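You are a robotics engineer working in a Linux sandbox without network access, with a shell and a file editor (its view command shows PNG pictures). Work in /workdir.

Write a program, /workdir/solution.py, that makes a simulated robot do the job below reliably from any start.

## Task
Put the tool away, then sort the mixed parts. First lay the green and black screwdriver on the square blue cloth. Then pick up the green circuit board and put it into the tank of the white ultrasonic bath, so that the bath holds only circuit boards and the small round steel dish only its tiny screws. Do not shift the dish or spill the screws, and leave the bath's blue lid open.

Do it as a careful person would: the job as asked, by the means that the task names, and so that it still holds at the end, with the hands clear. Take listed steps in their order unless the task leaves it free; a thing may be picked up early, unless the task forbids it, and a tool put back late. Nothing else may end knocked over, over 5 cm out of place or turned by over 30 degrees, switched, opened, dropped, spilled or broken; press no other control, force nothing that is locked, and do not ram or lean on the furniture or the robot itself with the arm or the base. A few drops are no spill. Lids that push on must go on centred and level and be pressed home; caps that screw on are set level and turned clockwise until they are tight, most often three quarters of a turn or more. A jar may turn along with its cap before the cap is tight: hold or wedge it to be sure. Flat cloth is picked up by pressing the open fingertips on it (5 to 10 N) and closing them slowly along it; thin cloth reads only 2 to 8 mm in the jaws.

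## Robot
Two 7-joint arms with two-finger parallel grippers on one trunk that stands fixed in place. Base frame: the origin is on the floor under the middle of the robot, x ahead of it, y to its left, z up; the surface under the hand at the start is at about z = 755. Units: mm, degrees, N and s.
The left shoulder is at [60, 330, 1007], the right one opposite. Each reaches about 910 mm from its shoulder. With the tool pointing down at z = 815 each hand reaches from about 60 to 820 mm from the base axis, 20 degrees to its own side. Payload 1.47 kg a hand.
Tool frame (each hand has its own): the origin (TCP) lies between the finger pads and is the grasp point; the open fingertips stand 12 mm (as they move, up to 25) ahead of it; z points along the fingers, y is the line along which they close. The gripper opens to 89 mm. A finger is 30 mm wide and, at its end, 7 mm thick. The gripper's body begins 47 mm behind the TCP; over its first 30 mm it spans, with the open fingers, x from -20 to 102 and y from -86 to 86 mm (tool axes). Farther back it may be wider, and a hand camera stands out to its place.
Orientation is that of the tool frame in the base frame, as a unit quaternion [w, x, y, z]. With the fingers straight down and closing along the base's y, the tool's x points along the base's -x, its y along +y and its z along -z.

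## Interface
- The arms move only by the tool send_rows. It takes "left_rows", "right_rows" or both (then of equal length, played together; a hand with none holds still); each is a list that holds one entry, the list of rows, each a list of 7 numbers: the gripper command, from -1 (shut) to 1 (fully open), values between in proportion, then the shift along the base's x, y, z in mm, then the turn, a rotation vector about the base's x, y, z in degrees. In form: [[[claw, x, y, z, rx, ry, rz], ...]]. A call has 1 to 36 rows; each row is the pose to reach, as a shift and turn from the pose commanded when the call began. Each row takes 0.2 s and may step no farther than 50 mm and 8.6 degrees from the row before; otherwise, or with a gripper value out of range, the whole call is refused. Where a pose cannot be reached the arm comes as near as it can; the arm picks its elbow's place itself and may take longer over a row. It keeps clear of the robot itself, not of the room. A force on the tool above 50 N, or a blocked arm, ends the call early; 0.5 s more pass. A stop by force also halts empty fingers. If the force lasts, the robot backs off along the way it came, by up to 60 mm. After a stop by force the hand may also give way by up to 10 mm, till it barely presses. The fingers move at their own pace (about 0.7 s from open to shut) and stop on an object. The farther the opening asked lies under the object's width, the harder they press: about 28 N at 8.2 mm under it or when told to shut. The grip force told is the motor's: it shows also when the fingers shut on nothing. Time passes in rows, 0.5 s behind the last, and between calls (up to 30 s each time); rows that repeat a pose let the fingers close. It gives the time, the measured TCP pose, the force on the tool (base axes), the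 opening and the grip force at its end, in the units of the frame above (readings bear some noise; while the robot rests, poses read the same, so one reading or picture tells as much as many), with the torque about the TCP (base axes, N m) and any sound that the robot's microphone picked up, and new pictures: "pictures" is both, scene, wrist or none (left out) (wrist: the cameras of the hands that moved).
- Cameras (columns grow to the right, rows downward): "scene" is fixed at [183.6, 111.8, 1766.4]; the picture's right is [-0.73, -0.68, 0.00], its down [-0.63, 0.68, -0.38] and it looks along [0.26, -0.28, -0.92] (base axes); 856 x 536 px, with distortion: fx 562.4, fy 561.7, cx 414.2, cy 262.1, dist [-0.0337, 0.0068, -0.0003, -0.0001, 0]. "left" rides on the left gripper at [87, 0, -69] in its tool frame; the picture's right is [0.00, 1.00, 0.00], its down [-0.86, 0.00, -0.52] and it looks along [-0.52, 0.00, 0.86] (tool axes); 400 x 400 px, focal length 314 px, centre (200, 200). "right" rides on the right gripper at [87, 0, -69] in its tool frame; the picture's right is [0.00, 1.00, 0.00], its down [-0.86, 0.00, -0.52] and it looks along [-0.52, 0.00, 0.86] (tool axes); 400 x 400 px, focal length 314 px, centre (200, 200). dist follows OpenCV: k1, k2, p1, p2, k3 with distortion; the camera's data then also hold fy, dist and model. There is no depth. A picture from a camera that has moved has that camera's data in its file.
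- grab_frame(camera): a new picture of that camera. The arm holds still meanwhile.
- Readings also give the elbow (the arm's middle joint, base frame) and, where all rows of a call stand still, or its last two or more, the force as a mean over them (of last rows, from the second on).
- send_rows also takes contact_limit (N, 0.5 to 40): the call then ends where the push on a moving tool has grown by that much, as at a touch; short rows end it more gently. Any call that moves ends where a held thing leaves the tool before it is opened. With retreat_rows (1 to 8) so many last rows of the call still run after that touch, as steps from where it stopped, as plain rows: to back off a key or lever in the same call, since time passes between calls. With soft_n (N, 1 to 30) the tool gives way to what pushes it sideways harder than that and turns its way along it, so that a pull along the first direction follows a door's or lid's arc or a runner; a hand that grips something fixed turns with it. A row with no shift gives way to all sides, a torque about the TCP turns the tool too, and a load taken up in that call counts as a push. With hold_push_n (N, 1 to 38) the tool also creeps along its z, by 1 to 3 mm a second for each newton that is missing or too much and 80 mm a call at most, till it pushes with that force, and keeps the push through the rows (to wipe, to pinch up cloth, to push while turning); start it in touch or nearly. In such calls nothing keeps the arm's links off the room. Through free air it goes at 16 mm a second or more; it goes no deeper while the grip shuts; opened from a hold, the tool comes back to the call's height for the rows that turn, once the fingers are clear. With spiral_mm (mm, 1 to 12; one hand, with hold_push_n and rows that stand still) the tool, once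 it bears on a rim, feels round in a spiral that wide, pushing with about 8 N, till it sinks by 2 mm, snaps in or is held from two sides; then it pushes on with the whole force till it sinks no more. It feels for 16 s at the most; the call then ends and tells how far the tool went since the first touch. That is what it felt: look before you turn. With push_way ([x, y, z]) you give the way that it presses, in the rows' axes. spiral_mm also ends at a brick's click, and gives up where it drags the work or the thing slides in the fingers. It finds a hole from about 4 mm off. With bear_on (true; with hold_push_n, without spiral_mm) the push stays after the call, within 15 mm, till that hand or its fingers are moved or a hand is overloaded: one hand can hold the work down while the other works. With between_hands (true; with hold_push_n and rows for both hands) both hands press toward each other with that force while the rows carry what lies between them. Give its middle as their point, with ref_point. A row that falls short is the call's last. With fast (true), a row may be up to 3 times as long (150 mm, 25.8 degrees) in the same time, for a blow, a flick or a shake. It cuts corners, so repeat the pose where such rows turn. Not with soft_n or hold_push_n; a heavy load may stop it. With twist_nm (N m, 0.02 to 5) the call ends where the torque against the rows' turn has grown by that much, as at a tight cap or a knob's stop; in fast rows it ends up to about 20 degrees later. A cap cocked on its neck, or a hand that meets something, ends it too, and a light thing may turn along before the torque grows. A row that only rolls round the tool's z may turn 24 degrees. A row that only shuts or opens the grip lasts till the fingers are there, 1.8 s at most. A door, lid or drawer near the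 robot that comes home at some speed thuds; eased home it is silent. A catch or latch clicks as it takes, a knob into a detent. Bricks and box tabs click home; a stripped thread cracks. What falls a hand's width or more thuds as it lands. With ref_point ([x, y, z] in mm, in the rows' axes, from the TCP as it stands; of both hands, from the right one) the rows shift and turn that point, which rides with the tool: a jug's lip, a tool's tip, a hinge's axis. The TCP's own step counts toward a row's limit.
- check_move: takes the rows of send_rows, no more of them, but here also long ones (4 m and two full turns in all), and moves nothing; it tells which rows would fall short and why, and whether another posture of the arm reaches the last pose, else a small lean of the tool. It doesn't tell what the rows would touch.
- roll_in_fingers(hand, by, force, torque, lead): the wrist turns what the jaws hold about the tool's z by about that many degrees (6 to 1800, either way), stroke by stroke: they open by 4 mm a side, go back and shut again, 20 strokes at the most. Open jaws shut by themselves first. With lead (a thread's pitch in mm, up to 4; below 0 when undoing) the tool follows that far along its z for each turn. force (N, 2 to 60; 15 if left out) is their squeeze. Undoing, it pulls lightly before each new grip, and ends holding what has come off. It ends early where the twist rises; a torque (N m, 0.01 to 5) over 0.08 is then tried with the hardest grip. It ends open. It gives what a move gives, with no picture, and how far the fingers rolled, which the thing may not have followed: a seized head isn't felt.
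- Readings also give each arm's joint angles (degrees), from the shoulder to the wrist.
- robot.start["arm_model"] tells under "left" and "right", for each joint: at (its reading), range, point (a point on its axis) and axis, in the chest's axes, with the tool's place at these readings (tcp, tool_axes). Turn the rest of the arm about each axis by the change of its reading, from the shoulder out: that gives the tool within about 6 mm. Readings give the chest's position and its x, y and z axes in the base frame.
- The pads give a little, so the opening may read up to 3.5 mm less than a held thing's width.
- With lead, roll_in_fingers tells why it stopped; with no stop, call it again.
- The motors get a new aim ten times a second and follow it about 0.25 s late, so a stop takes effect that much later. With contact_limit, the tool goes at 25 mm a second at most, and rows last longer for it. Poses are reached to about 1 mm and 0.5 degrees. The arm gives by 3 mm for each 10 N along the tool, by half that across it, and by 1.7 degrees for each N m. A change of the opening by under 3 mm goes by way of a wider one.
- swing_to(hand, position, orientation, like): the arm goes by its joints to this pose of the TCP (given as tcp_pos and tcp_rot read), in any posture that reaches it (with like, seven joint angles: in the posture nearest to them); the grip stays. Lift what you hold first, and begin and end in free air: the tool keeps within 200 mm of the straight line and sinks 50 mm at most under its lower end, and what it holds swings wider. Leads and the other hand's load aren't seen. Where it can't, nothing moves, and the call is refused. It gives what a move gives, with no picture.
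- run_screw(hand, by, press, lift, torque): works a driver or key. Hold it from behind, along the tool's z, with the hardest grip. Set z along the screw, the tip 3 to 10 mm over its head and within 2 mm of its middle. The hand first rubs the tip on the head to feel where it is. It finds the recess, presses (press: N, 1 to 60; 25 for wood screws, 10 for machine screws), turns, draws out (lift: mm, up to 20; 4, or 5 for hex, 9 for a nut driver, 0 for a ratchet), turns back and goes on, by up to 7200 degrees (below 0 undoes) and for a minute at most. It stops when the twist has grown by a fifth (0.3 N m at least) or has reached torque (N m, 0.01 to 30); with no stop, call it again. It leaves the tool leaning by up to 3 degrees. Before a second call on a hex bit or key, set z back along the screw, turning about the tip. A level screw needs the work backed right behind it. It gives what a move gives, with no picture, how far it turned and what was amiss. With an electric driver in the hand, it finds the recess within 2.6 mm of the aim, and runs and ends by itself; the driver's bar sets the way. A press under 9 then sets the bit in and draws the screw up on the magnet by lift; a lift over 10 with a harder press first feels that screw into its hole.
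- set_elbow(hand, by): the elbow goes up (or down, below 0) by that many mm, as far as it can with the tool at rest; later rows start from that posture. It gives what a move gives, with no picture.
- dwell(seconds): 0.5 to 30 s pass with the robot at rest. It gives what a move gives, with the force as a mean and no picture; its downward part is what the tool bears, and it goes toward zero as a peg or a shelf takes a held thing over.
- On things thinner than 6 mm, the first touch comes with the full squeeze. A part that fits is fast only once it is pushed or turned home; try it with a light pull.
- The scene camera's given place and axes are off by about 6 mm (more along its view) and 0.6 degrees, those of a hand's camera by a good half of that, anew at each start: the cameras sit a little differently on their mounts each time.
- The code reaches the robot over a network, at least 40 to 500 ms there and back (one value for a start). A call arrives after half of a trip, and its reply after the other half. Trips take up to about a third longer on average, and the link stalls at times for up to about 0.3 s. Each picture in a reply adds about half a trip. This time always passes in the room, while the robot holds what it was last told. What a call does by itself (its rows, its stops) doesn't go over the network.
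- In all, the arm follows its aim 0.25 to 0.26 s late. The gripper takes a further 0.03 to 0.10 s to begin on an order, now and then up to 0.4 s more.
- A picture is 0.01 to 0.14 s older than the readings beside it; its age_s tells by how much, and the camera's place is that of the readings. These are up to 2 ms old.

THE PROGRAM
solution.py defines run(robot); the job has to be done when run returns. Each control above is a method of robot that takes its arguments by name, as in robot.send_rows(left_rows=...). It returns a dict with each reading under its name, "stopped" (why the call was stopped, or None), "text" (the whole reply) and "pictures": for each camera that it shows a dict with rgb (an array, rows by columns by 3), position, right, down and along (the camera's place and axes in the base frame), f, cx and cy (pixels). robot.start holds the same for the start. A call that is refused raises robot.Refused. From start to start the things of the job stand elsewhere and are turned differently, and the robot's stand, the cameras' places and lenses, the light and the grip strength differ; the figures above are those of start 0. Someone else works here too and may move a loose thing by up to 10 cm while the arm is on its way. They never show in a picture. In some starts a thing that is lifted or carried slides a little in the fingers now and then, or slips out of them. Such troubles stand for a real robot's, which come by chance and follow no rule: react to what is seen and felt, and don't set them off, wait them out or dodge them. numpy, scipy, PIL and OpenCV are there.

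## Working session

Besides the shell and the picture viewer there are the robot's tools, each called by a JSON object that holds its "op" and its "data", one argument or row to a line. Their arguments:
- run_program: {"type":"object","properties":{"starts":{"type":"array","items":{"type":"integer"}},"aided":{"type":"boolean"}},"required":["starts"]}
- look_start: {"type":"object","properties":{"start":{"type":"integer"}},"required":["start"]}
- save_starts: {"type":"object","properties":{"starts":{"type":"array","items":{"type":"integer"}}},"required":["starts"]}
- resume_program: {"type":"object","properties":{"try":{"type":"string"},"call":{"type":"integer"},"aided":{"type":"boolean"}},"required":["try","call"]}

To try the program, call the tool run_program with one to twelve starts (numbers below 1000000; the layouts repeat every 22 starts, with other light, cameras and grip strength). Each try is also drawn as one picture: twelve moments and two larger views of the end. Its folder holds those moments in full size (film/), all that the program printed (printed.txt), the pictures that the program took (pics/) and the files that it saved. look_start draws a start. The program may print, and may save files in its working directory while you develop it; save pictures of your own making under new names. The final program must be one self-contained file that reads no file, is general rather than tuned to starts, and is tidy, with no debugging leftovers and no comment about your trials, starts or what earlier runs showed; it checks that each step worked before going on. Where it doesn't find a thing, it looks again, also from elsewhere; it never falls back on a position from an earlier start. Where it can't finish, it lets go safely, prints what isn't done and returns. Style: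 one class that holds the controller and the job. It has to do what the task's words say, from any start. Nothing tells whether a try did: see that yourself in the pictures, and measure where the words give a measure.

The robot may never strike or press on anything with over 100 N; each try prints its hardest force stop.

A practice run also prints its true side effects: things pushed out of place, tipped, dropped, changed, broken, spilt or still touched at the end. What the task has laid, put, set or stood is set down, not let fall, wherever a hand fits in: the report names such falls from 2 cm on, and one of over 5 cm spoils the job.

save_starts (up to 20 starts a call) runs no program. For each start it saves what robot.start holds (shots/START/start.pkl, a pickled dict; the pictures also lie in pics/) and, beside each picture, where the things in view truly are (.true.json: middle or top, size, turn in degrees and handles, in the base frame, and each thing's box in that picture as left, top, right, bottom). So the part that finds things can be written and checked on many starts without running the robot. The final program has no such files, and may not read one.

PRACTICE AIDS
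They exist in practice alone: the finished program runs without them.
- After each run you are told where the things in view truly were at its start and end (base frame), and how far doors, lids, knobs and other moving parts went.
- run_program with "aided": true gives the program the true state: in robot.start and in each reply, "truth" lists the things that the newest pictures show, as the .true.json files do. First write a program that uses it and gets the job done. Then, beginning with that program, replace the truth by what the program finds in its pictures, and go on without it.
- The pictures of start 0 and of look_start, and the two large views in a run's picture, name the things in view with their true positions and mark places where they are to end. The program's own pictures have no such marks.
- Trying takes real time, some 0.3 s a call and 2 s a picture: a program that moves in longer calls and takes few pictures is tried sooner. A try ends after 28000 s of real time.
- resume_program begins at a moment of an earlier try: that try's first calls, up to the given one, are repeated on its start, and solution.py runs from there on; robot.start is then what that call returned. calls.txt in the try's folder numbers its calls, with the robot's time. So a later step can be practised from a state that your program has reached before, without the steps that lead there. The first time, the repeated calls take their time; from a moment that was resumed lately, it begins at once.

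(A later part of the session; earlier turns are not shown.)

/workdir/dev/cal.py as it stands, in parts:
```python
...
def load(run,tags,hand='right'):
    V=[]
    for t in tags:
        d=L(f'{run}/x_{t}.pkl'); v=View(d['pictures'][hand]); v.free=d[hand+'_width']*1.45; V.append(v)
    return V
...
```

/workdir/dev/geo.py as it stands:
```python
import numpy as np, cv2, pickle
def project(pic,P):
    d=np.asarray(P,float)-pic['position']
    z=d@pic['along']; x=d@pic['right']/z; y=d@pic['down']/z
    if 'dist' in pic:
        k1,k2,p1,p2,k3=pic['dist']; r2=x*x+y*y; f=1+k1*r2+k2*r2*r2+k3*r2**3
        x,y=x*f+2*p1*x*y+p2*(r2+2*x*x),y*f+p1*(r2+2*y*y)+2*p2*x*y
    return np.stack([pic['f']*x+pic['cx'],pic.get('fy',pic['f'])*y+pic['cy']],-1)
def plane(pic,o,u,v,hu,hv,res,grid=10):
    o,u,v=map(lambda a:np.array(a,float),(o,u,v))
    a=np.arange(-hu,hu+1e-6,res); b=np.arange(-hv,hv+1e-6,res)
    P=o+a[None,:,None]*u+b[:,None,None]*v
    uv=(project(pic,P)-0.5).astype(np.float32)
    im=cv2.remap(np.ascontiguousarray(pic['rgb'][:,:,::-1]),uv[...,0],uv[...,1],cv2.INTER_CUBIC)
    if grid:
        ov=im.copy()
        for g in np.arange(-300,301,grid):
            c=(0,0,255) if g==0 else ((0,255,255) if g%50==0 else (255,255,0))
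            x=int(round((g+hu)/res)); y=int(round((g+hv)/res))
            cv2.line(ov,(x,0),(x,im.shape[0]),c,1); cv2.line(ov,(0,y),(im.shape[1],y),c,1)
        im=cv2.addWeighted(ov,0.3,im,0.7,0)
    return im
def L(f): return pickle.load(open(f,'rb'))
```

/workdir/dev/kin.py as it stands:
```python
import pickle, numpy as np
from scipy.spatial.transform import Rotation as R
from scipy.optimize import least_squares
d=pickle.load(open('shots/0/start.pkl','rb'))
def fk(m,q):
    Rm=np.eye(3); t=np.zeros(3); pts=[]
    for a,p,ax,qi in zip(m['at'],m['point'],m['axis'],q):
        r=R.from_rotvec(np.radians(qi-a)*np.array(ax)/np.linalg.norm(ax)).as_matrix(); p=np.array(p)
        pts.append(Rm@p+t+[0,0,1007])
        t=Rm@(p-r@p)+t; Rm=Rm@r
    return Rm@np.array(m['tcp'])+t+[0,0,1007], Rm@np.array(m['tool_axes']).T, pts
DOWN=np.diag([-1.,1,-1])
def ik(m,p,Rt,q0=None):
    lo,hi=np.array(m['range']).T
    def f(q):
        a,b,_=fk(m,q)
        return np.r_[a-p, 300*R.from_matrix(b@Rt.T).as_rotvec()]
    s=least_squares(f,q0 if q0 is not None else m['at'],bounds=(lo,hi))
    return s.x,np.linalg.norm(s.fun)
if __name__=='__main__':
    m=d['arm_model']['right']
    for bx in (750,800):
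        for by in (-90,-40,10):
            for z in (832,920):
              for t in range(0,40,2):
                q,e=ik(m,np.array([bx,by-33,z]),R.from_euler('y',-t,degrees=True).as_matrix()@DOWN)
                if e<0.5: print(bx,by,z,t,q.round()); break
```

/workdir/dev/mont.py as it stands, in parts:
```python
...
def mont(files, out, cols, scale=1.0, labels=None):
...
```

```bash
cd /workdir; python3 - <<'E'
import sys; sys.path.insert(0,'dev')
from kin import *
from geo import L
x=L('runs/007_start58/x_lost7.pkl'); print(x['right_joint angles'],x['right_elbow'],[l for l in x['text'].split('\n') if 'allow' in l])
m=d['arm_model']['right']; lo,hi=np.array(m['range']).T
def ik3(p,Rt,q3,q0):
    def f(q):
        a,b,_=fk(m,q)
        return np.r_[a-p, 300*R.from_matrix(b@Rt.T).as_rotvec(),(q[2]-q3)]
    s=least_squares(f,q0); return s.x,np.linalg.norm(s.fun)
for p,yaw,lean in (((450,55,781),51,0),((500,55,781),51,0),((450,155,781),51,0),((500,155,781),51,0),((815,-4,841),0,28),((400,-300,781),0,0),((300,100,781),0,0)):
    Rt=R.from_euler('z',yaw,degrees=True).as_matrix()@R.from_euler('y',-lean,degrees=True).as_matrix()@DOWN
    print(p,yaw)
    for q3 in (-60,-30,0,30,60):
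        q,e=ik3(np.array(p),Rt,q3,np.array([50,30,q3,100,0,40,-170.]))
        print('   ',q.round(),round(e,1),'elbow',fk(m,q)[2][3].round())
E
for s in 50 53 57 59; do python3 -c "
import pickle;d=pickle.load(open('runs/007_start$s/x_b4.pkl','rb'));print(d['right_joint angles'],d['right_elbow'])"; done
```

```text
[175.3, -86.5, -90.7, 85.3, -86.7, 89.0, -146.7] [355.2, -299.4, 1024.3] ["right joints allow a turn about the tool's z of: [320.0, -20.0]"]
(450, 55, 781) 51
    [  95.   50.  -60.  106.   52.   57. -219.] 0.0 elbow [  83.  -86. 1176.]
    [  72.   33.  -30.  109.   24.   44. -202.] 0.0 elbow [ 146. -148. 1226.]
    [  45.   29.   -0.  110.   -0.   41. -186.] 0.0 elbow [ 195. -197. 1237.]
    [  17.   33.   30.  109.  -24.   44. -171.] 0.0 elbow [ 243. -246. 1226.]
    [  -6.   50.   60.  106.  -52.   57. -154.] 0.0 elbow [ 305. -311. 1175.]
(500, 55, 781) 51
    [  87.   56.  -60.   96.   54.   62. -221.] 0.0 elbow [ 117.  -75. 1150.]
    [  67.   40.  -30.   99.   25.   48. -206.] 0.0 elbow [ 172. -136. 1203.]
    [  41.   35.    0.  100.   -0.   45. -190.] 0.0 elbow [ 220. -190. 1216.]
    [  16.   40.   30.   99.  -25.   48. -174.] 0.0 elbow [ 267. -245. 1203.]
    [ -93. -118.   60.   95.  119.  119. -224.] 0.0 elbow [118. -61. 894.]
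(450, 155, 781) 51
    [  92.   62.  -60.   85.   56.   67. -209.] 0.0 elbow [  96.  -58. 1123.]
    [  74.   46.  -30.   87.   27.   54. -195.] 0.0 elbow [ 152. -103. 1176.]
    [  51.   42.    0.   88.   -0.   50. -180.] 0.0 elbow [ 207. -147. 1190.]
    [  28.   46.   30.   87.  -27.   54. -164.] 0.0 elbow [ 262. -192. 1176.]
    [  10.   62.   60.   85.  -56.   67. -151.] 0.0 elbow [ 318. -236. 1123.]
(500, 155, 781) 51
    [  83.   67.  -60.   73.   57.   71. -209.] 0.0 elbow [ 140.  -58. 1099.]
    [  68.   53.  -30.   76.   28.   59. -198.] 0.0 elbow [ 183.  -98. 1147.]
    [  48.   49.    0.   77.   -0.   55. -183.] 0.0 elbow [ 231. -142. 1162.]
    [  28.   53.   30.   76.  -28.   59. -169.] 0.0 elbow [ 279. -186. 1147.]
    [  13.   67.   60.   73.  -57.   71. -157.] 0.0 elbow [ 323. -224. 1099.]
(815, -4, 841) 0
    [  36.   84.  -60.   21.   50.   59. -160.] 0.8 elbow [ 326. -196. 1013.]
    [  32.   80.  -30.   23.   18.   55. -155.] 0.1 elbow [ 326. -196. 1015.]
    [  26.   78.   -0.   23.  -15.   55. -148.] 0.0 elbow [ 327. -199. 1016.]
    [  21.   80.   30.   22.  -47.   58. -143.] 0.7 elbow [ 328. -200. 1014.]
    [  18.   83.   60.   21.  -77.   64. -140.] 1.2 elbow [ 327. -198. 1015.]
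(400, -300, 781) 0
    [  64.   -3.  -60.  155.   -6.   26. -171.] 0.0 elbow [ 106. -339. 1301.]
    [  35.   -2.  -30.  155.   -2.   26. -174.] 0.0 elbow [ 105. -331. 1301.]
    [   5.   -1.    0.  155.   -0.   26. -175.] 0.0 elbow [ 105. -326. 1301.]
    [ -25.   -2.   30.  155.    2.   26. -176.] 0.0 elbow [ 104. -322. 1301.]
    [ -54.   -3.   60.  155.    6.   26. -179.] 0.0 elbow [ 104. -313. 1301.]
(300, 100, 781) 0
    [ 184. -131.  -60.  119. -120.  130.  -80.] 0.0 elbow [ 296. -269.  836.]
    [  90.   24.  -30.  123.   20.   37. -133.] 0.0 elbow [  85. -168. 1255.]
    [  61.   21.   -0.  123.   -0.   36. -119.] 0.0 elbow [ 135. -195. 1262.]
    [  31.   24.   30.  123.  -20.   37. -105.] 0.0 elbow [ 185. -224. 1255.]
    [  4.  40.  60. 120. -48.  48. -87.] 0.0 elbow [ 264. -270. 1216.]
[25.4, 73.4, 2.1, 31.0, -17.8, 51.2, -146.4] [325.9, -203.7, 1038.9]
[29.8, 54.4, -4.4, 65.7, -15.6, 35.9, -141.3] [294.2, -198.3, 1135.1]
[18.6, 62.6, 7.4, 51.1, -24.0, 42.3, -145.3] [328.1, -233.4, 1095.4]
[12.9, 45.7, 8.1, 81.4, -29.0, 29.3, -140.3] [297.4, -270.1, 1175.0]
```

```bash
cd /workdir; ls; ls dev; cat dev/base.py; cat dev/aided1.py
```

```text
dev
pics
runs
shots
solution.py
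start0
aided1.py
base.py
cal.py
geo.py
kin.py
m1.png
m2.png
m3.png
mont.py
pp.sh
summ.py
import numpy as np, cv2, pickle
from scipy.spatial.transform import Rotation as Rot
DOWN=Rot.from_matrix(np.diag([-1.,1,-1]))
def ori(yaw=0,lean=0):
    return Rot.from_euler('z',yaw,degrees=True)*Rot.from_euler('y',-lean,degrees=True)*DOWN
class B:
    def __init__(s,robot):
        s.r=robot; s.last=robot.start; s.n=0
        s.cmd={h:s.pose(h) for h in('left','right')}; s.g={'left':1.,'right':1.}
    def log(s,*a): open('moves.txt','a').write(' '.join(map(str,a))+'\n')
    def pose(s,h):
        q=s.last[h+'_tcp_rot']; return np.array(s.last[h+'_tcp_pos'],float),Rot.from_quat([q[1],q[2],q[3],q[0]])
    def go(s,h,p=None,r=None,w=None,step=40,hold=0,tag=None,**kw):
        p0,r0=s.cmd[h]
        p=p0 if p is None else np.array(p,float); r=r0 if r is None else r
        if w is not None: s.g[h]=float(np.clip(w/44.5-1,-1,1))
        d=p-p0; rv=(r*r0.inv()).as_rotvec(degrees=True)
        n=max(1,int(np.ceil(max(np.linalg.norm(d)/step,np.linalg.norm(rv)/8))))
        rows=[[s.g[h],*map(float,d*k/n),*map(float,rv*k/n)] for k in range(1,n+1)]
        rows+= [rows[-1]]*hold
        s.last=s.r.send_rows(**{h+'_rows':[rows]},**kw)
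        s.cmd[h]=(p,r) if not s.last['stopped'] else s.pose(h)
        a,b=s.pose(h)
        s.log('%s t=%.1f %s err %s rot %.2f w %.1f ff %.1f F %s stop %s'%(h,s.last['time_s'],a,(a-p).round(1),np.degrees((b*r.inv()).magnitude()),s.last[h+'_width'],s.last[h+'_finger_force'],s.last[h+'_contact_force'],s.last['stopped']))
        if tag: s.save(tag)
        return s.last
    def save(s,tag):
        pickle.dump(dict(s.last),open(f'x_{tag}.pkl','wb'))
        for c,pp in s.last['pictures'].items(): cv2.imwrite(f'x_{tag}_{c}.png',pp['rgb'][:,:,::-1])
    def truth(s):
        t=s.r.start['truth']
        if isinstance(t,dict): t=t.get('things',t)
        return {x['name']:x for x in t}
    def exact(s,h,p,r=None,tol=0.3,n=4,**kw):
        p=np.array(p,float)
        s.go(h,p,r,hold=2,**kw)
        for i in range(n):
            e=p-s.pose(h)[0]
            if np.abs(e).max()<tol: break
            s.go(h,s.cmd[h][0]+e,hold=2)
    def show(s,*names):
        t=s.last.get('truth') or []
        if isinstance(t,dict): t=t.get('things',t)
        for x in t:
            if any(n in x['name'] for n in names): s.log('   TRUTH',{k:v for k,v in x.items() if k!='box'})
def tip(w): return float(np.interp(w,[0,11.6,20,29.5,41.5,47.6,55.7,69.5,89],[24.4,25.0,25.2,24.8,23.9,23.2,21.7,18.4,12.2]))
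import numpy as np, cv2, pickle
from scipy.spatial.transform import Rotation as Rot
DOWN=Rot.from_matrix(np.diag([-1.,1,-1]))
def ori(yaw=0,lean=0):
    return Rot.from_euler('z',yaw,degrees=True)*Rot.from_euler('y',-lean,degrees=True)*DOWN
class B:
    def __init__(s,robot):
        s.r=robot; s.last=robot.start; s.n=0
        s.cmd={h:s.pose(h) for h in('left','right')}; s.g={'left':1.,'right':1.}
    def log(s,*a): open('moves.txt','a').write(' '.join(map(str,a))+'\n')
    def pose(s,h):
        q=s.last[h+'_tcp_rot']; return np.array(s.last[h+'_tcp_pos'],float),Rot.from_quat([q[1],q[2],q[3],q[0]])
    def go(s,h,p=None,r=None,w=None,step=40,hold=0,tag=None,**kw):
        p0,r0=s.cmd[h]
        p=p0 if p is None else np.array(p,float); r=r0 if r is None else r
        if w is not None: s.g[h]=float(np.clip(w/44.5-1,-1,1))
        d=p-p0; rv=(r*r0.inv()).as_rotvec(degrees=True)
        n=max(1,int(np.ceil(max(np.linalg.norm(d)/step,np.linalg.norm(rv)/8))))
        rows=[[s.g[h],*map(float,d*k/n),*map(float,rv*k/n)] for k in range(1,n+1)]
        rows+= [rows[-1]]*hold
        s.last=s.r.send_rows(**{h+'_rows':[rows]},**kw)
        s.cmd[h]=(p,r) if not s.last['stopped'] else s.pose(h)
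        a,b=s.pose(h)
        s.log('%s t=%.1f %s err %s rot %.2f w %.1f ff %.1f F %s stop %s'%(h,s.last['time_s'],a,(a-p).round(1),np.degrees((b*r.inv()).magnitude()),s.last[h+'_width'],s.last[h+'_finger_force'],s.last[h+'_contact_force'],s.last['stopped']))
        if tag: s.save(tag)
        return s.last
    def save(s,tag):
        pickle.dump(dict(s.last),open(f'x_{tag}.pkl','wb'))
        for c,pp in s.last['pictures'].items(): cv2.imwrite(f'x_{tag}_{c}.png',pp['rgb'][:,:,::-1])
    def truth(s):
        t=s.r.start['truth']
        if isinstance(t,dict): t=t.get('things',t)
        return {x['name']:x for x in t}
    def exact(s,h,p,r=None,tol=0.3,n=4,**kw):
        p=np.array(p,float)
        s.go(h,p,r,hold=2,**kw)
        for i in range(n):
            e=p-s.pose(h)[0]
            if np.abs(e).max()<tol: break
            s.go(h,s.cmd[h][0]+e,hold=2)
    def show(s,*names):
        t=s.last.get('truth') or []
        if isinstance(t,dict): t=t.get('things',t)
        for x in t:
            if any(n in x['name'] for n in names): s.log('   TRUTH',{k:v for k,v in x.items() if k!='box'})
def tip(w): return float(np.interp(w,[0,11.6,20,29.5,41.5,47.6,55.7,69.5,89],[24.4,25.0,25.2,24.8,23.9,23.2,21.7,18.4,12.2]))
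def cur(b,name):
    t=b.last['truth']
    if isinstance(t,dict): t=t.get('things',t)
    t=[x for x in t if x['name']==name]
    return t[0] if t else None
def U(a): return np.array([np.cos(np.radians(a)),np.sin(np.radians(a)),0])
SD='green precision screwdriver'; BD='green circuit board'
class Lost(Exception): pass
def run(robot):
    b=B(robot); T=b.truth(); log=[]
    def note(*a): log.append(' '.join(map(str,a)))
    def rel(name):
        c=cur(b,name); p,r=b.pose('right')
        return None if c is None else (r.inv().apply(np.array(c['centre'])-p).round(1).tolist(),c.get('tilt'))
    def carry(name,*a,**k):
        b.go('right',*a,pictures='wrist',**k); note('  ',name[6:11],b.pose('right')[0].round(),'w',b.last['right_width'],'rel',rel(name),(b.last['stopped'] or '')[:150])
        if b.last['right_width']<(4 if name==SD else 57) or 'force on the tool changed' not in (b.last['stopped'] or 'force on the tool changed'):
            b.go('right',hold=3,pictures='both',tag='lost%d'%len(log)); note('LOST',cur(b,name),b.last['text'].split('\n')[-1]); raise Lost
    ba=np.array(T['ultrasonic bath']['centre']); cl=np.array(T['blue cleaning cloth']['centre']); sd=T[SD]
    b.go('left',[330,450,1100])
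    try:
        for k in range(6):
            y=(sd['yaw']+150)%180-150; g=np.array(sd['centre'])-14*U(sd['yaw'])
            b.go('right',[g[0],g[1],880 if k==0 else 815],ori(y),w=60,hold=2,pictures='both' if k==0 else 'wrist')
            n=cur(b,SD)
            if n is None: b.last=robot.grab_frame(camera='scene'); n=cur(b,SD); b.go('right')
            if n['centre']!=sd['centre']: note('MOVED',k,sd['centre'],n['centre'],n['yaw'])
            elif k: break
            sd=n
        b.go('right',[g[0],g[1],790],w=36)
        b.go('right',b.cmd['right'][0]-[0,0,25],step=2,contact_limit=3)
        b.go('right',b.cmd['right'][0]+[0,0,1.5],hold=1)
        carry(SD,w=0,hold=1)
        carry(SD,b.cmd['right'][0]+[0,0,30],step=10)
        u2=Rot.from_euler('z',-45-y,degrees=True).apply(U(sd['yaw'])); p=cl-14*u2
        carry(SD,[p[0],p[1],810],ori(-45),step=25,hold=1)
        carry(SD,[p[0],p[1],770],step=2,contact_limit=2)
        b.go('right',b.cmd['right'][0]+[0,0,.5],w=18,hold=4,pictures='wrist'); note('rel',cur(b,SD))
        b.go('right',[p[0],p[1],860],step=10,pictures='wrist'); note('rel',cur(b,SD),cl)
    except Lost:
        b.go('right',b.cmd['right'][0]+[0,0,60])
    try:
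        bd=T[BD]; di=T['steel screw dish']
        for k in range(6):
            s=U(bd['yaw']-90); g=np.array(di['centre'])+32*s
            b.go('right',[g[0],g[1],880 if k==0 else 810],ori(bd['yaw']-90),w=78,hold=2,pictures='wrist')
            n=cur(b,BD); di=cur(b,'steel screw dish')
            if n['centre']!=bd['centre']: note('MOVED',k,bd['centre'],n['centre'],n['yaw'],di)
            elif k: break
            bd=n
        b.exact('right',[g[0],g[1],761+tip(62)],step=4,tol=.8,n=2)
        carry(BD,w=50,hold=2)
        carry(BD,b.cmd['right'][0]+[0,0,15],step=4)
        note(cur(b,'steel screw dish')['centre'])
        carry(BD,[ba[0]-170,ba[1]+60,810],ori(0),step=20)
        lean=28; x=ba[0]+15; yy=ba[1]-14
        carry(BD,[x-110,yy,925],ori(0,lean),step=20)
        carry(BD,[x-15,yy,915],step=20,hold=1)
        carry(BD,[x,yy,865],step=8,contact_limit=4)
        carry(BD,[x,yy,825],step=1.5,contact_limit=2,tag='b4')
        b.go('right',w=67,hold=2,pictures='wrist',tag='b6'); note(b.last['right_contact_force'])
        b.go('right',[x-25,yy,920],step=8,contact_limit=8,pictures='wrist',tag='b7'); note(cur(b,BD),cur(b,'blue circuit board'),ba)
        b.go('right',[x-60,yy,1000],pictures='wrist',tag='b8')
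    except Lost:
        pass
    open('log.txt','w').write('\n'.join(log)+'\n')
```

```bash
cd /workdir; cat dev/kin.py; cat dev/geo.py; cat dev/cal.py; cat dev/mont.py; cat dev/summ.py; cat dev/pp.sh; ls runs
```

```text
import pickle, numpy as np
from scipy.spatial.transform import Rotation as R
from scipy.optimize import least_squares
d=pickle.load(open('shots/0/start.pkl','rb'))
def fk(m,q):
    Rm=np.eye(3); t=np.zeros(3); pts=[]
    for a,p,ax,qi in zip(m['at'],m['point'],m['axis'],q):
        r=R.from_rotvec(np.radians(qi-a)*np.array(ax)/np.linalg.norm(ax)).as_matrix(); p=np.array(p)
        pts.append(Rm@p+t+[0,0,1007])
        t=Rm@(p-r@p)+t; Rm=Rm@r
    return Rm@np.array(m['tcp'])+t+[0,0,1007], Rm@np.array(m['tool_axes']).T, pts
DOWN=np.diag([-1.,1,-1])
def ik(m,p,Rt,q0=None):
    lo,hi=np.array(m['range']).T
    def f(q):
        a,b,_=fk(m,q)
        return np.r_[a-p, 300*R.from_matrix(b@Rt.T).as_rotvec()]
    s=least_squares(f,q0 if q0 is not None else m['at'],bounds=(lo,hi))
    return s.x,np.linalg.norm(s.fun)
if __name__=='__main__':
    m=d['arm_model']['right']
    for bx in (750,800):
        for by in (-90,-40,10):
            for z in (832,920):
              for t in range(0,40,2):
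                q,e=ik(m,np.array([bx,by-33,z]),R.from_euler('y',-t,degrees=True).as_matrix()@DOWN)
                if e<0.5: print(bx,by,z,t,q.round()); break
import numpy as np, cv2, pickle
def project(pic,P):
    d=np.asarray(P,float)-pic['position']
    z=d@pic['along']; x=d@pic['right']/z; y=d@pic['down']/z
    if 'dist' in pic:
        k1,k2,p1,p2,k3=pic['dist']; r2=x*x+y*y; f=1+k1*r2+k2*r2*r2+k3*r2**3
        x,y=x*f+2*p1*x*y+p2*(r2+2*x*x),y*f+p1*(r2+2*y*y)+2*p2*x*y
    return np.stack([pic['f']*x+pic['cx'],pic.get('fy',pic['f'])*y+pic['cy']],-1)
def plane(pic,o,u,v,hu,hv,res,grid=10):
    o,u,v=map(lambda a:np.array(a,float),(o,u,v))
    a=np.arange(-hu,hu+1e-6,res); b=np.arange(-hv,hv+1e-6,res)
    P=o+a[None,:,None]*u+b[:,None,None]*v
    uv=(project(pic,P)-0.5).astype(np.float32)
    im=cv2.remap(np.ascontiguousarray(pic['rgb'][:,:,::-1]),uv[...,0],uv[...,1],cv2.INTER_CUBIC)
    if grid:
        ov=im.copy()
        for g in np.arange(-300,301,grid):
            c=(0,0,255) if g==0 else ((0,255,255) if g%50==0 else (255,255,0))
            x=int(round((g+hu)/res)); y=int(round((g+hv)/res))
            cv2.line(ov,(x,0),(x,im.shape[0]),c,1); cv2.line(ov,(0,y),(im.shape[1],y),c,1)
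        im=cv2.addWeighted(ov,0.3,im,0.7,0)
    return im
def L(f): return pickle.load(open(f,'rb'))
import numpy as np, cv2, glob, sys, time
from scipy.spatial.transform import Rotation as Rot
from scipy.optimize import least_squares
from geo import L
class View:
    def __init__(s,pic,mount=np.zeros(7)):
        s.pic=pic; s.rgb=pic['rgb']; s.set(mount)
    def set(s,m):
        p=s.pic; A=np.array([p['right'],p['down'],p['along']],float).T
        s.o=np.array(p['position'])+A@m[:3]; s.A=A@Rot.from_rotvec(m[3:6],degrees=True).as_matrix(); s.f=p['f']*(1+m[6]/100)
        s.c=np.array([p['cx'],p['cy']])-0.5
    def project(s,P):
        d=(np.asarray(P,float)-s.o)@s.A
        return s.f*d[...,:2]/np.maximum(d[...,2:],1)+s.c
    def onplane(s,uv,z):
        d=np.concatenate([(uv-s.c)/s.f,np.ones(uv.shape[:-1]+(1,))],-1)@s.A.T
        return s.o+d*((z-s.o[2])/d[...,2:])
    def top(s,x0,y0,nx,ny,res,z):
        P=np.stack(np.broadcast_arrays(x0+res*np.arange(nx)[None],y0+res*np.arange(ny)[:,None],z),-1)
        uv=s.project(P).astype(np.float32)
        ok=(uv[...,0]>1)&(uv[...,0]<398)&(uv[...,1]>1)&(uv[...,1]<398)&~((uv[...,1]>235)&(np.abs(uv[...,0]-200)>s.free))
        return cv2.remap(s.rgb,uv[...,0],uv[...,1],cv2.INTER_LINEAR),ok
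def matches(a,b,z,search):
    h=max(a.o[2],b.o[2])-z; res=h/330
    q=np.array([[0,0],[399,0],[399,399],[0,399.]])
    A,Bq=a.onplane(q,z),b.onplane(q,z)
    lo=np.maximum(A.min(0),Bq.min(0)); hi=np.minimum(A.max(0),Bq.max(0))
    nx,ny=((hi-lo)[:2]/res).astype(int)
    if min(nx,ny)<60: return np.zeros((0,2)),np.zeros((0,2))
    G=[];OK=[]
    for v in (a,b):
        im,ok=v.top(lo[0],lo[1],nx,ny,res,z)
        g=np.log(im.astype(np.float32).mean(2)+10)
        G.append(cv2.GaussianBlur(g,(0,0),1.0)-cv2.GaussianBlur(g,(0,0),4)); OK.append(ok)
    r=12; S=int(search/res)+2
    m=cv2.erode((OK[0]&OK[1]).astype(np.uint8),np.ones((2*r+9,2*r+9),np.uint8),borderValue=0)
    pts=cv2.goodFeaturesToTrack(np.clip(G[0],-.08,.08),80,0.005,14,mask=m,blockSize=11)
    pa=[];pb=[]
    Gb=cv2.copyMakeBorder(G[1],S,S,S,S,cv2.BORDER_CONSTANT)
    for x,y in ([] if pts is None else pts[:,0].astype(int)):
        c=cv2.matchTemplate(Gb[y-r:y+r+2*S+1,x-r:x+r+2*S+1],G[0][y-r:y+r+1,x-r:x+r+1],cv2.TM_CCOEFF_NORMED)
        _,s,_,(i,j)=cv2.minMaxLoc(c)
        if s<0.65 or min(i,j)==0 or max(i,j)==2*S: continue
        dx=.5*(c[j,i-1]-c[j,i+1])/(c[j,i-1]-2*s+c[j,i+1]-1e-9); dy=.5*(c[j-1,i]-c[j+1,i])/(c[j-1,i]-2*s+c[j+1,i]-1e-9)
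        pa.append([lo[0]+res*x,lo[1]+res*y,z]); pb.append([lo[0]+res*(x+i-S+dx),lo[1]+res*(y+j-S+dy),z])
    if not pa: return np.zeros((0,2)),np.zeros((0,2))
    return a.project(pa),b.project(pb)
def calibrate(V,z=755.,fz=1e-3,ff=1e-3,verbose=True):
    x=np.r_[np.zeros(7),z]
    for search in (20,4,2):
        M=[(V[i],V[j],*matches(V[i],V[j],x[7],search)) for i in range(len(V)) for j in range(i)]
        M=[m for m in M if len(m[2])]
        def f(x):
            for v in V: v.set(x[:7])
            return np.concatenate([((a.onplane(ua,x[7])-b.onplane(ub,x[7]))[:,:2]*330/(max(a.o[2],b.o[2])-z)).ravel() for a,b,ua,ub in M]+[(x-np.r_[np.zeros(7),z])/np.array([10,10,10,1,1,1,ff,fz])*.3])
        for sc in ((5,1.5,.5) if search>10 else (.4,)):
            s=least_squares(f,x,loss='cauchy',f_scale=sc); x=s.x
        r=np.abs(f(x))
        if verbose: print(search,x.round(2),len(r)//2,'inl',(r<.7).mean().round(2),'med',np.median(r).round(2))
    return x
def load(run,tags,hand='right'):
    V=[]
    for t in tags:
        d=L(f'{run}/x_{t}.pkl'); v=View(d['pictures'][hand]); v.free=d[hand+'_width']*1.45; V.append(v)
    return V
if __name__=='__main__':
    for run,tags in (('runs/003_start0',['d1000','d900','d830','d805y','d805y2']),('runs/003_start0',['d1000','d900','d830','d805y','d805y2','b1000l','b1000']),('runs/004_start2',['s1','s2','s3','d1'])):
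        for ff,fz in((1e-3,1e-3),(10,1e-3),(1e-3,100)):
            t=time.time(); V=load(run,tags); x=calibrate(V,ff=ff,fz=fz); print(time.time()-t)
import cv2, sys, numpy as np
def mont(files, out, cols, scale=1.0, labels=None):
    ims=[]
    for i,f in enumerate(files):
        im=cv2.imread(f) if isinstance(f,str) else f.copy()
        im=cv2.resize(im,None,fx=scale,fy=scale,interpolation=cv2.INTER_AREA if scale<1 else cv2.INTER_CUBIC)
        cv2.putText(im,str(labels[i]) if labels else str(i),(5,18),0,0.6,(0,255,255),2)
        ims.append(im)
    h=max(i.shape[0] for i in ims); w=max(i.shape[1] for i in ims)
    rows=(len(ims)+cols-1)//cols
    M=np.zeros((rows*h,cols*w,3),np.uint8)
    for k,im in enumerate(ims):
        M[(k//cols)*h:(k//cols)*h+im.shape[0],(k%cols)*w:(k%cols)*w+im.shape[1]]=im
    cv2.imwrite(out,M)
import pickle, json, sys, glob, os
for s in sorted(int(x) for x in os.listdir('shots')):
    d=pickle.load(open(f'shots/{s}/start.pkl','rb'))
    t=json.load(open(f'shots/{s}/pics/000_scene.true.json'))['things']
    print('==',s,'L',d['left_tcp_pos'],'R',d['right_tcp_pos'],'cam',d['pictures']['scene']['position'],d['pictures']['scene']['along'], 'chest',d['chest position'])
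    for x in t:
        if any(k in x['name'] for k in ('screwdriver','cloth','circuit','bath','dish','water bottle')):
            print('    ',x['name'],x['centre'],x.get('size'),x.get('yaw'),x.get('tilt'),x.get('foot_top_z'))
    print('     others:',[x['name'] for x in t if not any(k in x['name'] for k in ('screwdriver','cloth','circuit','bath','dish','water bottle'))])
grep -v -E '^(left_|right_|chest|time_s|left joints|stopped in)' $1/printed.txt | sed -e 's/the force on the tool changed.*/TOUCH/' -e "s/'size': \[[^]]*\], //" -e "s/'name': //" | cut -c1-${2:-200}
003_start0
004_start2
005_start0
006_start44
006_start45
006_start46
006_start47
006_start48
006_start49
007_start50
007_start51
007_start52
007_start53
007_start54
007_start55
007_start56
007_start57
007_start58
007_start59
007_start60
007_start61
```

View /workdir/start0/pics/000_scene.png

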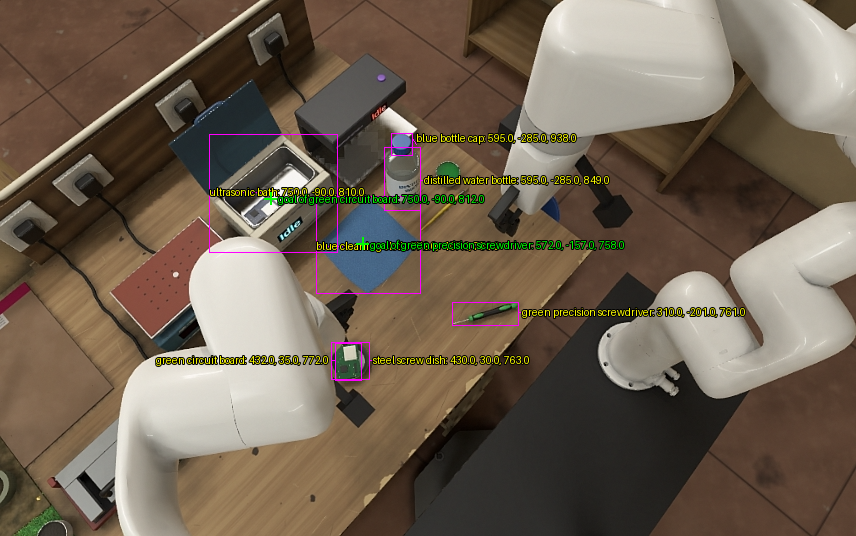

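```bash
cd /workdir; python -c "
import sys; sys.path.insert(0,'dev')
from mont import mont
import glob
f=sorted(glob.glob('runs/004_start2/x_*_right.png'))
print(f)
mont(f,'dev/m1.png',5,0.9,[x.split('x_')[1][:-10] for x in f])
"; cat shots/0/pics/000_scene.true.json | python -c "
import json,sys
d=json.load(sys.stdin)
for t in d['things']: print({k:v for k,v in t.items() if k!='box'})
"
```

```text
['runs/004_start2/x_b1_right.png', 'runs/004_start2/x_b2_right.png', 'runs/004_start2/x_b3_right.png', 'runs/004_start2/x_b4_right.png', 'runs/004_start2/x_b5_right.png', 'runs/004_start2/x_b6_right.png', 'runs/004_start2/x_b7_right.png', 'runs/004_start2/x_b8_right.png', 'runs/004_start2/x_d1_right.png', 'runs/004_start2/x_d2_right.png', 'runs/004_start2/x_d3_right.png', 'runs/004_start2/x_d4_right.png', 'runs/004_start2/x_d5_right.png', 'runs/004_start2/x_s1_right.png', 'runs/004_start2/x_s2_right.png', 'runs/004_start2/x_s3_right.png', 'runs/004_start2/x_s4_right.png', 'runs/004_start2/x_s5_right.png', 'runs/004_start2/x_s6_right.png', 'runs/004_start2/x_s7_right.png', 'runs/004_start2/x_s8_right.png']
{'name': 'green precision screwdriver', 'centre': [310.0, -201.0, 761.0], 'size': [127.0, 12.0, 12.0], 'yaw': 60.0, 'tilt': 0, 'foot_top_z': [755.0, 767.0]}
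{'name': 'blue cleaning cloth', 'centre': [572.0, -157.0, 756.0], 'corners': [[500.0, -83.0, 756.0], [501.0, -231.0, 756.0], [648.0, -233.0, 757.0], [647.0, -86.0, 756.0]], 'top_z': 758.0}
{'name': 'green circuit board', 'centre': [432.0, 35.0, 772.0], 'size': [62.0, 42.0, 3.0], 'yaw': 141.0, 'tilt': 0, 'foot_top_z': [770.0, 773.0]}
{'name': 'ultrasonic bath', 'centre': [750.0, -90.0, 810.0], 'size': [185.0, 135.0, 110.0], 'yaw': -90.0, 'tilt': 0, 'foot_top_z': [755.0, 865.0]}
{'name': 'blue bottle cap', 'centre': [595.0, -285.0, 938.0], 'size': [34.0, 34.0, 16.0], 'yaw': -90.0, 'tilt': 0, 'foot_top_z': [930.0, 946.0]}
{'name': 'steel screw dish', 'centre': [430.0, 30.0, 763.0], 'size': [68.0, 66.0, 15.0], 'yaw': 90.0, 'tilt': 0, 'foot_top_z': [755.0, 770.0]}
{'name': 'test button', 'centre': [550.0, 140.0, 775.0], 'handles': [[550.0, 140.0, 778.0]], 'moves': 'slides', 'axis': [0.0, 0.0, -1.0], 'now': -0.0, 'shut_open': [0.0, 2.0]}
{'name': 'battery tester', 'centre': [570.0, 100.0, 782.0], 'size': [150.0, 100.0, 55.0], 'yaw': -90.0, 'tilt': 0, 'foot_top_z': [755.0, 810.0]}
{'name': 'wireless charging pad', 'centre': [580.0, 250.0, 770.0], 'size': [100.0, 120.0, 30.0], 'yaw': -90.0, 'tilt': 0, 'foot_top_z': [755.0, 784.0]}
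{'name': 'distilled water bottle', 'centre': [595.0, -285.0, 849.0], 'size': [66.0, 66.0, 188.0], 'yaw': -90.0, 'tilt': 0, 'foot_top_z': [755.0, 943.0]}
{'name': 'heat switch', 'centre': [672.0, 74.0, 790.0], 'handles': [[666.0, 74.0, 798.0]], 'moves': 'turns', 'axis': [0.0, 1.0, 0.0], 'pivot': [673.0, 74.0, 790.0], 'now': -12.0, 'shut_open': [-12.0, 12.0]}
```

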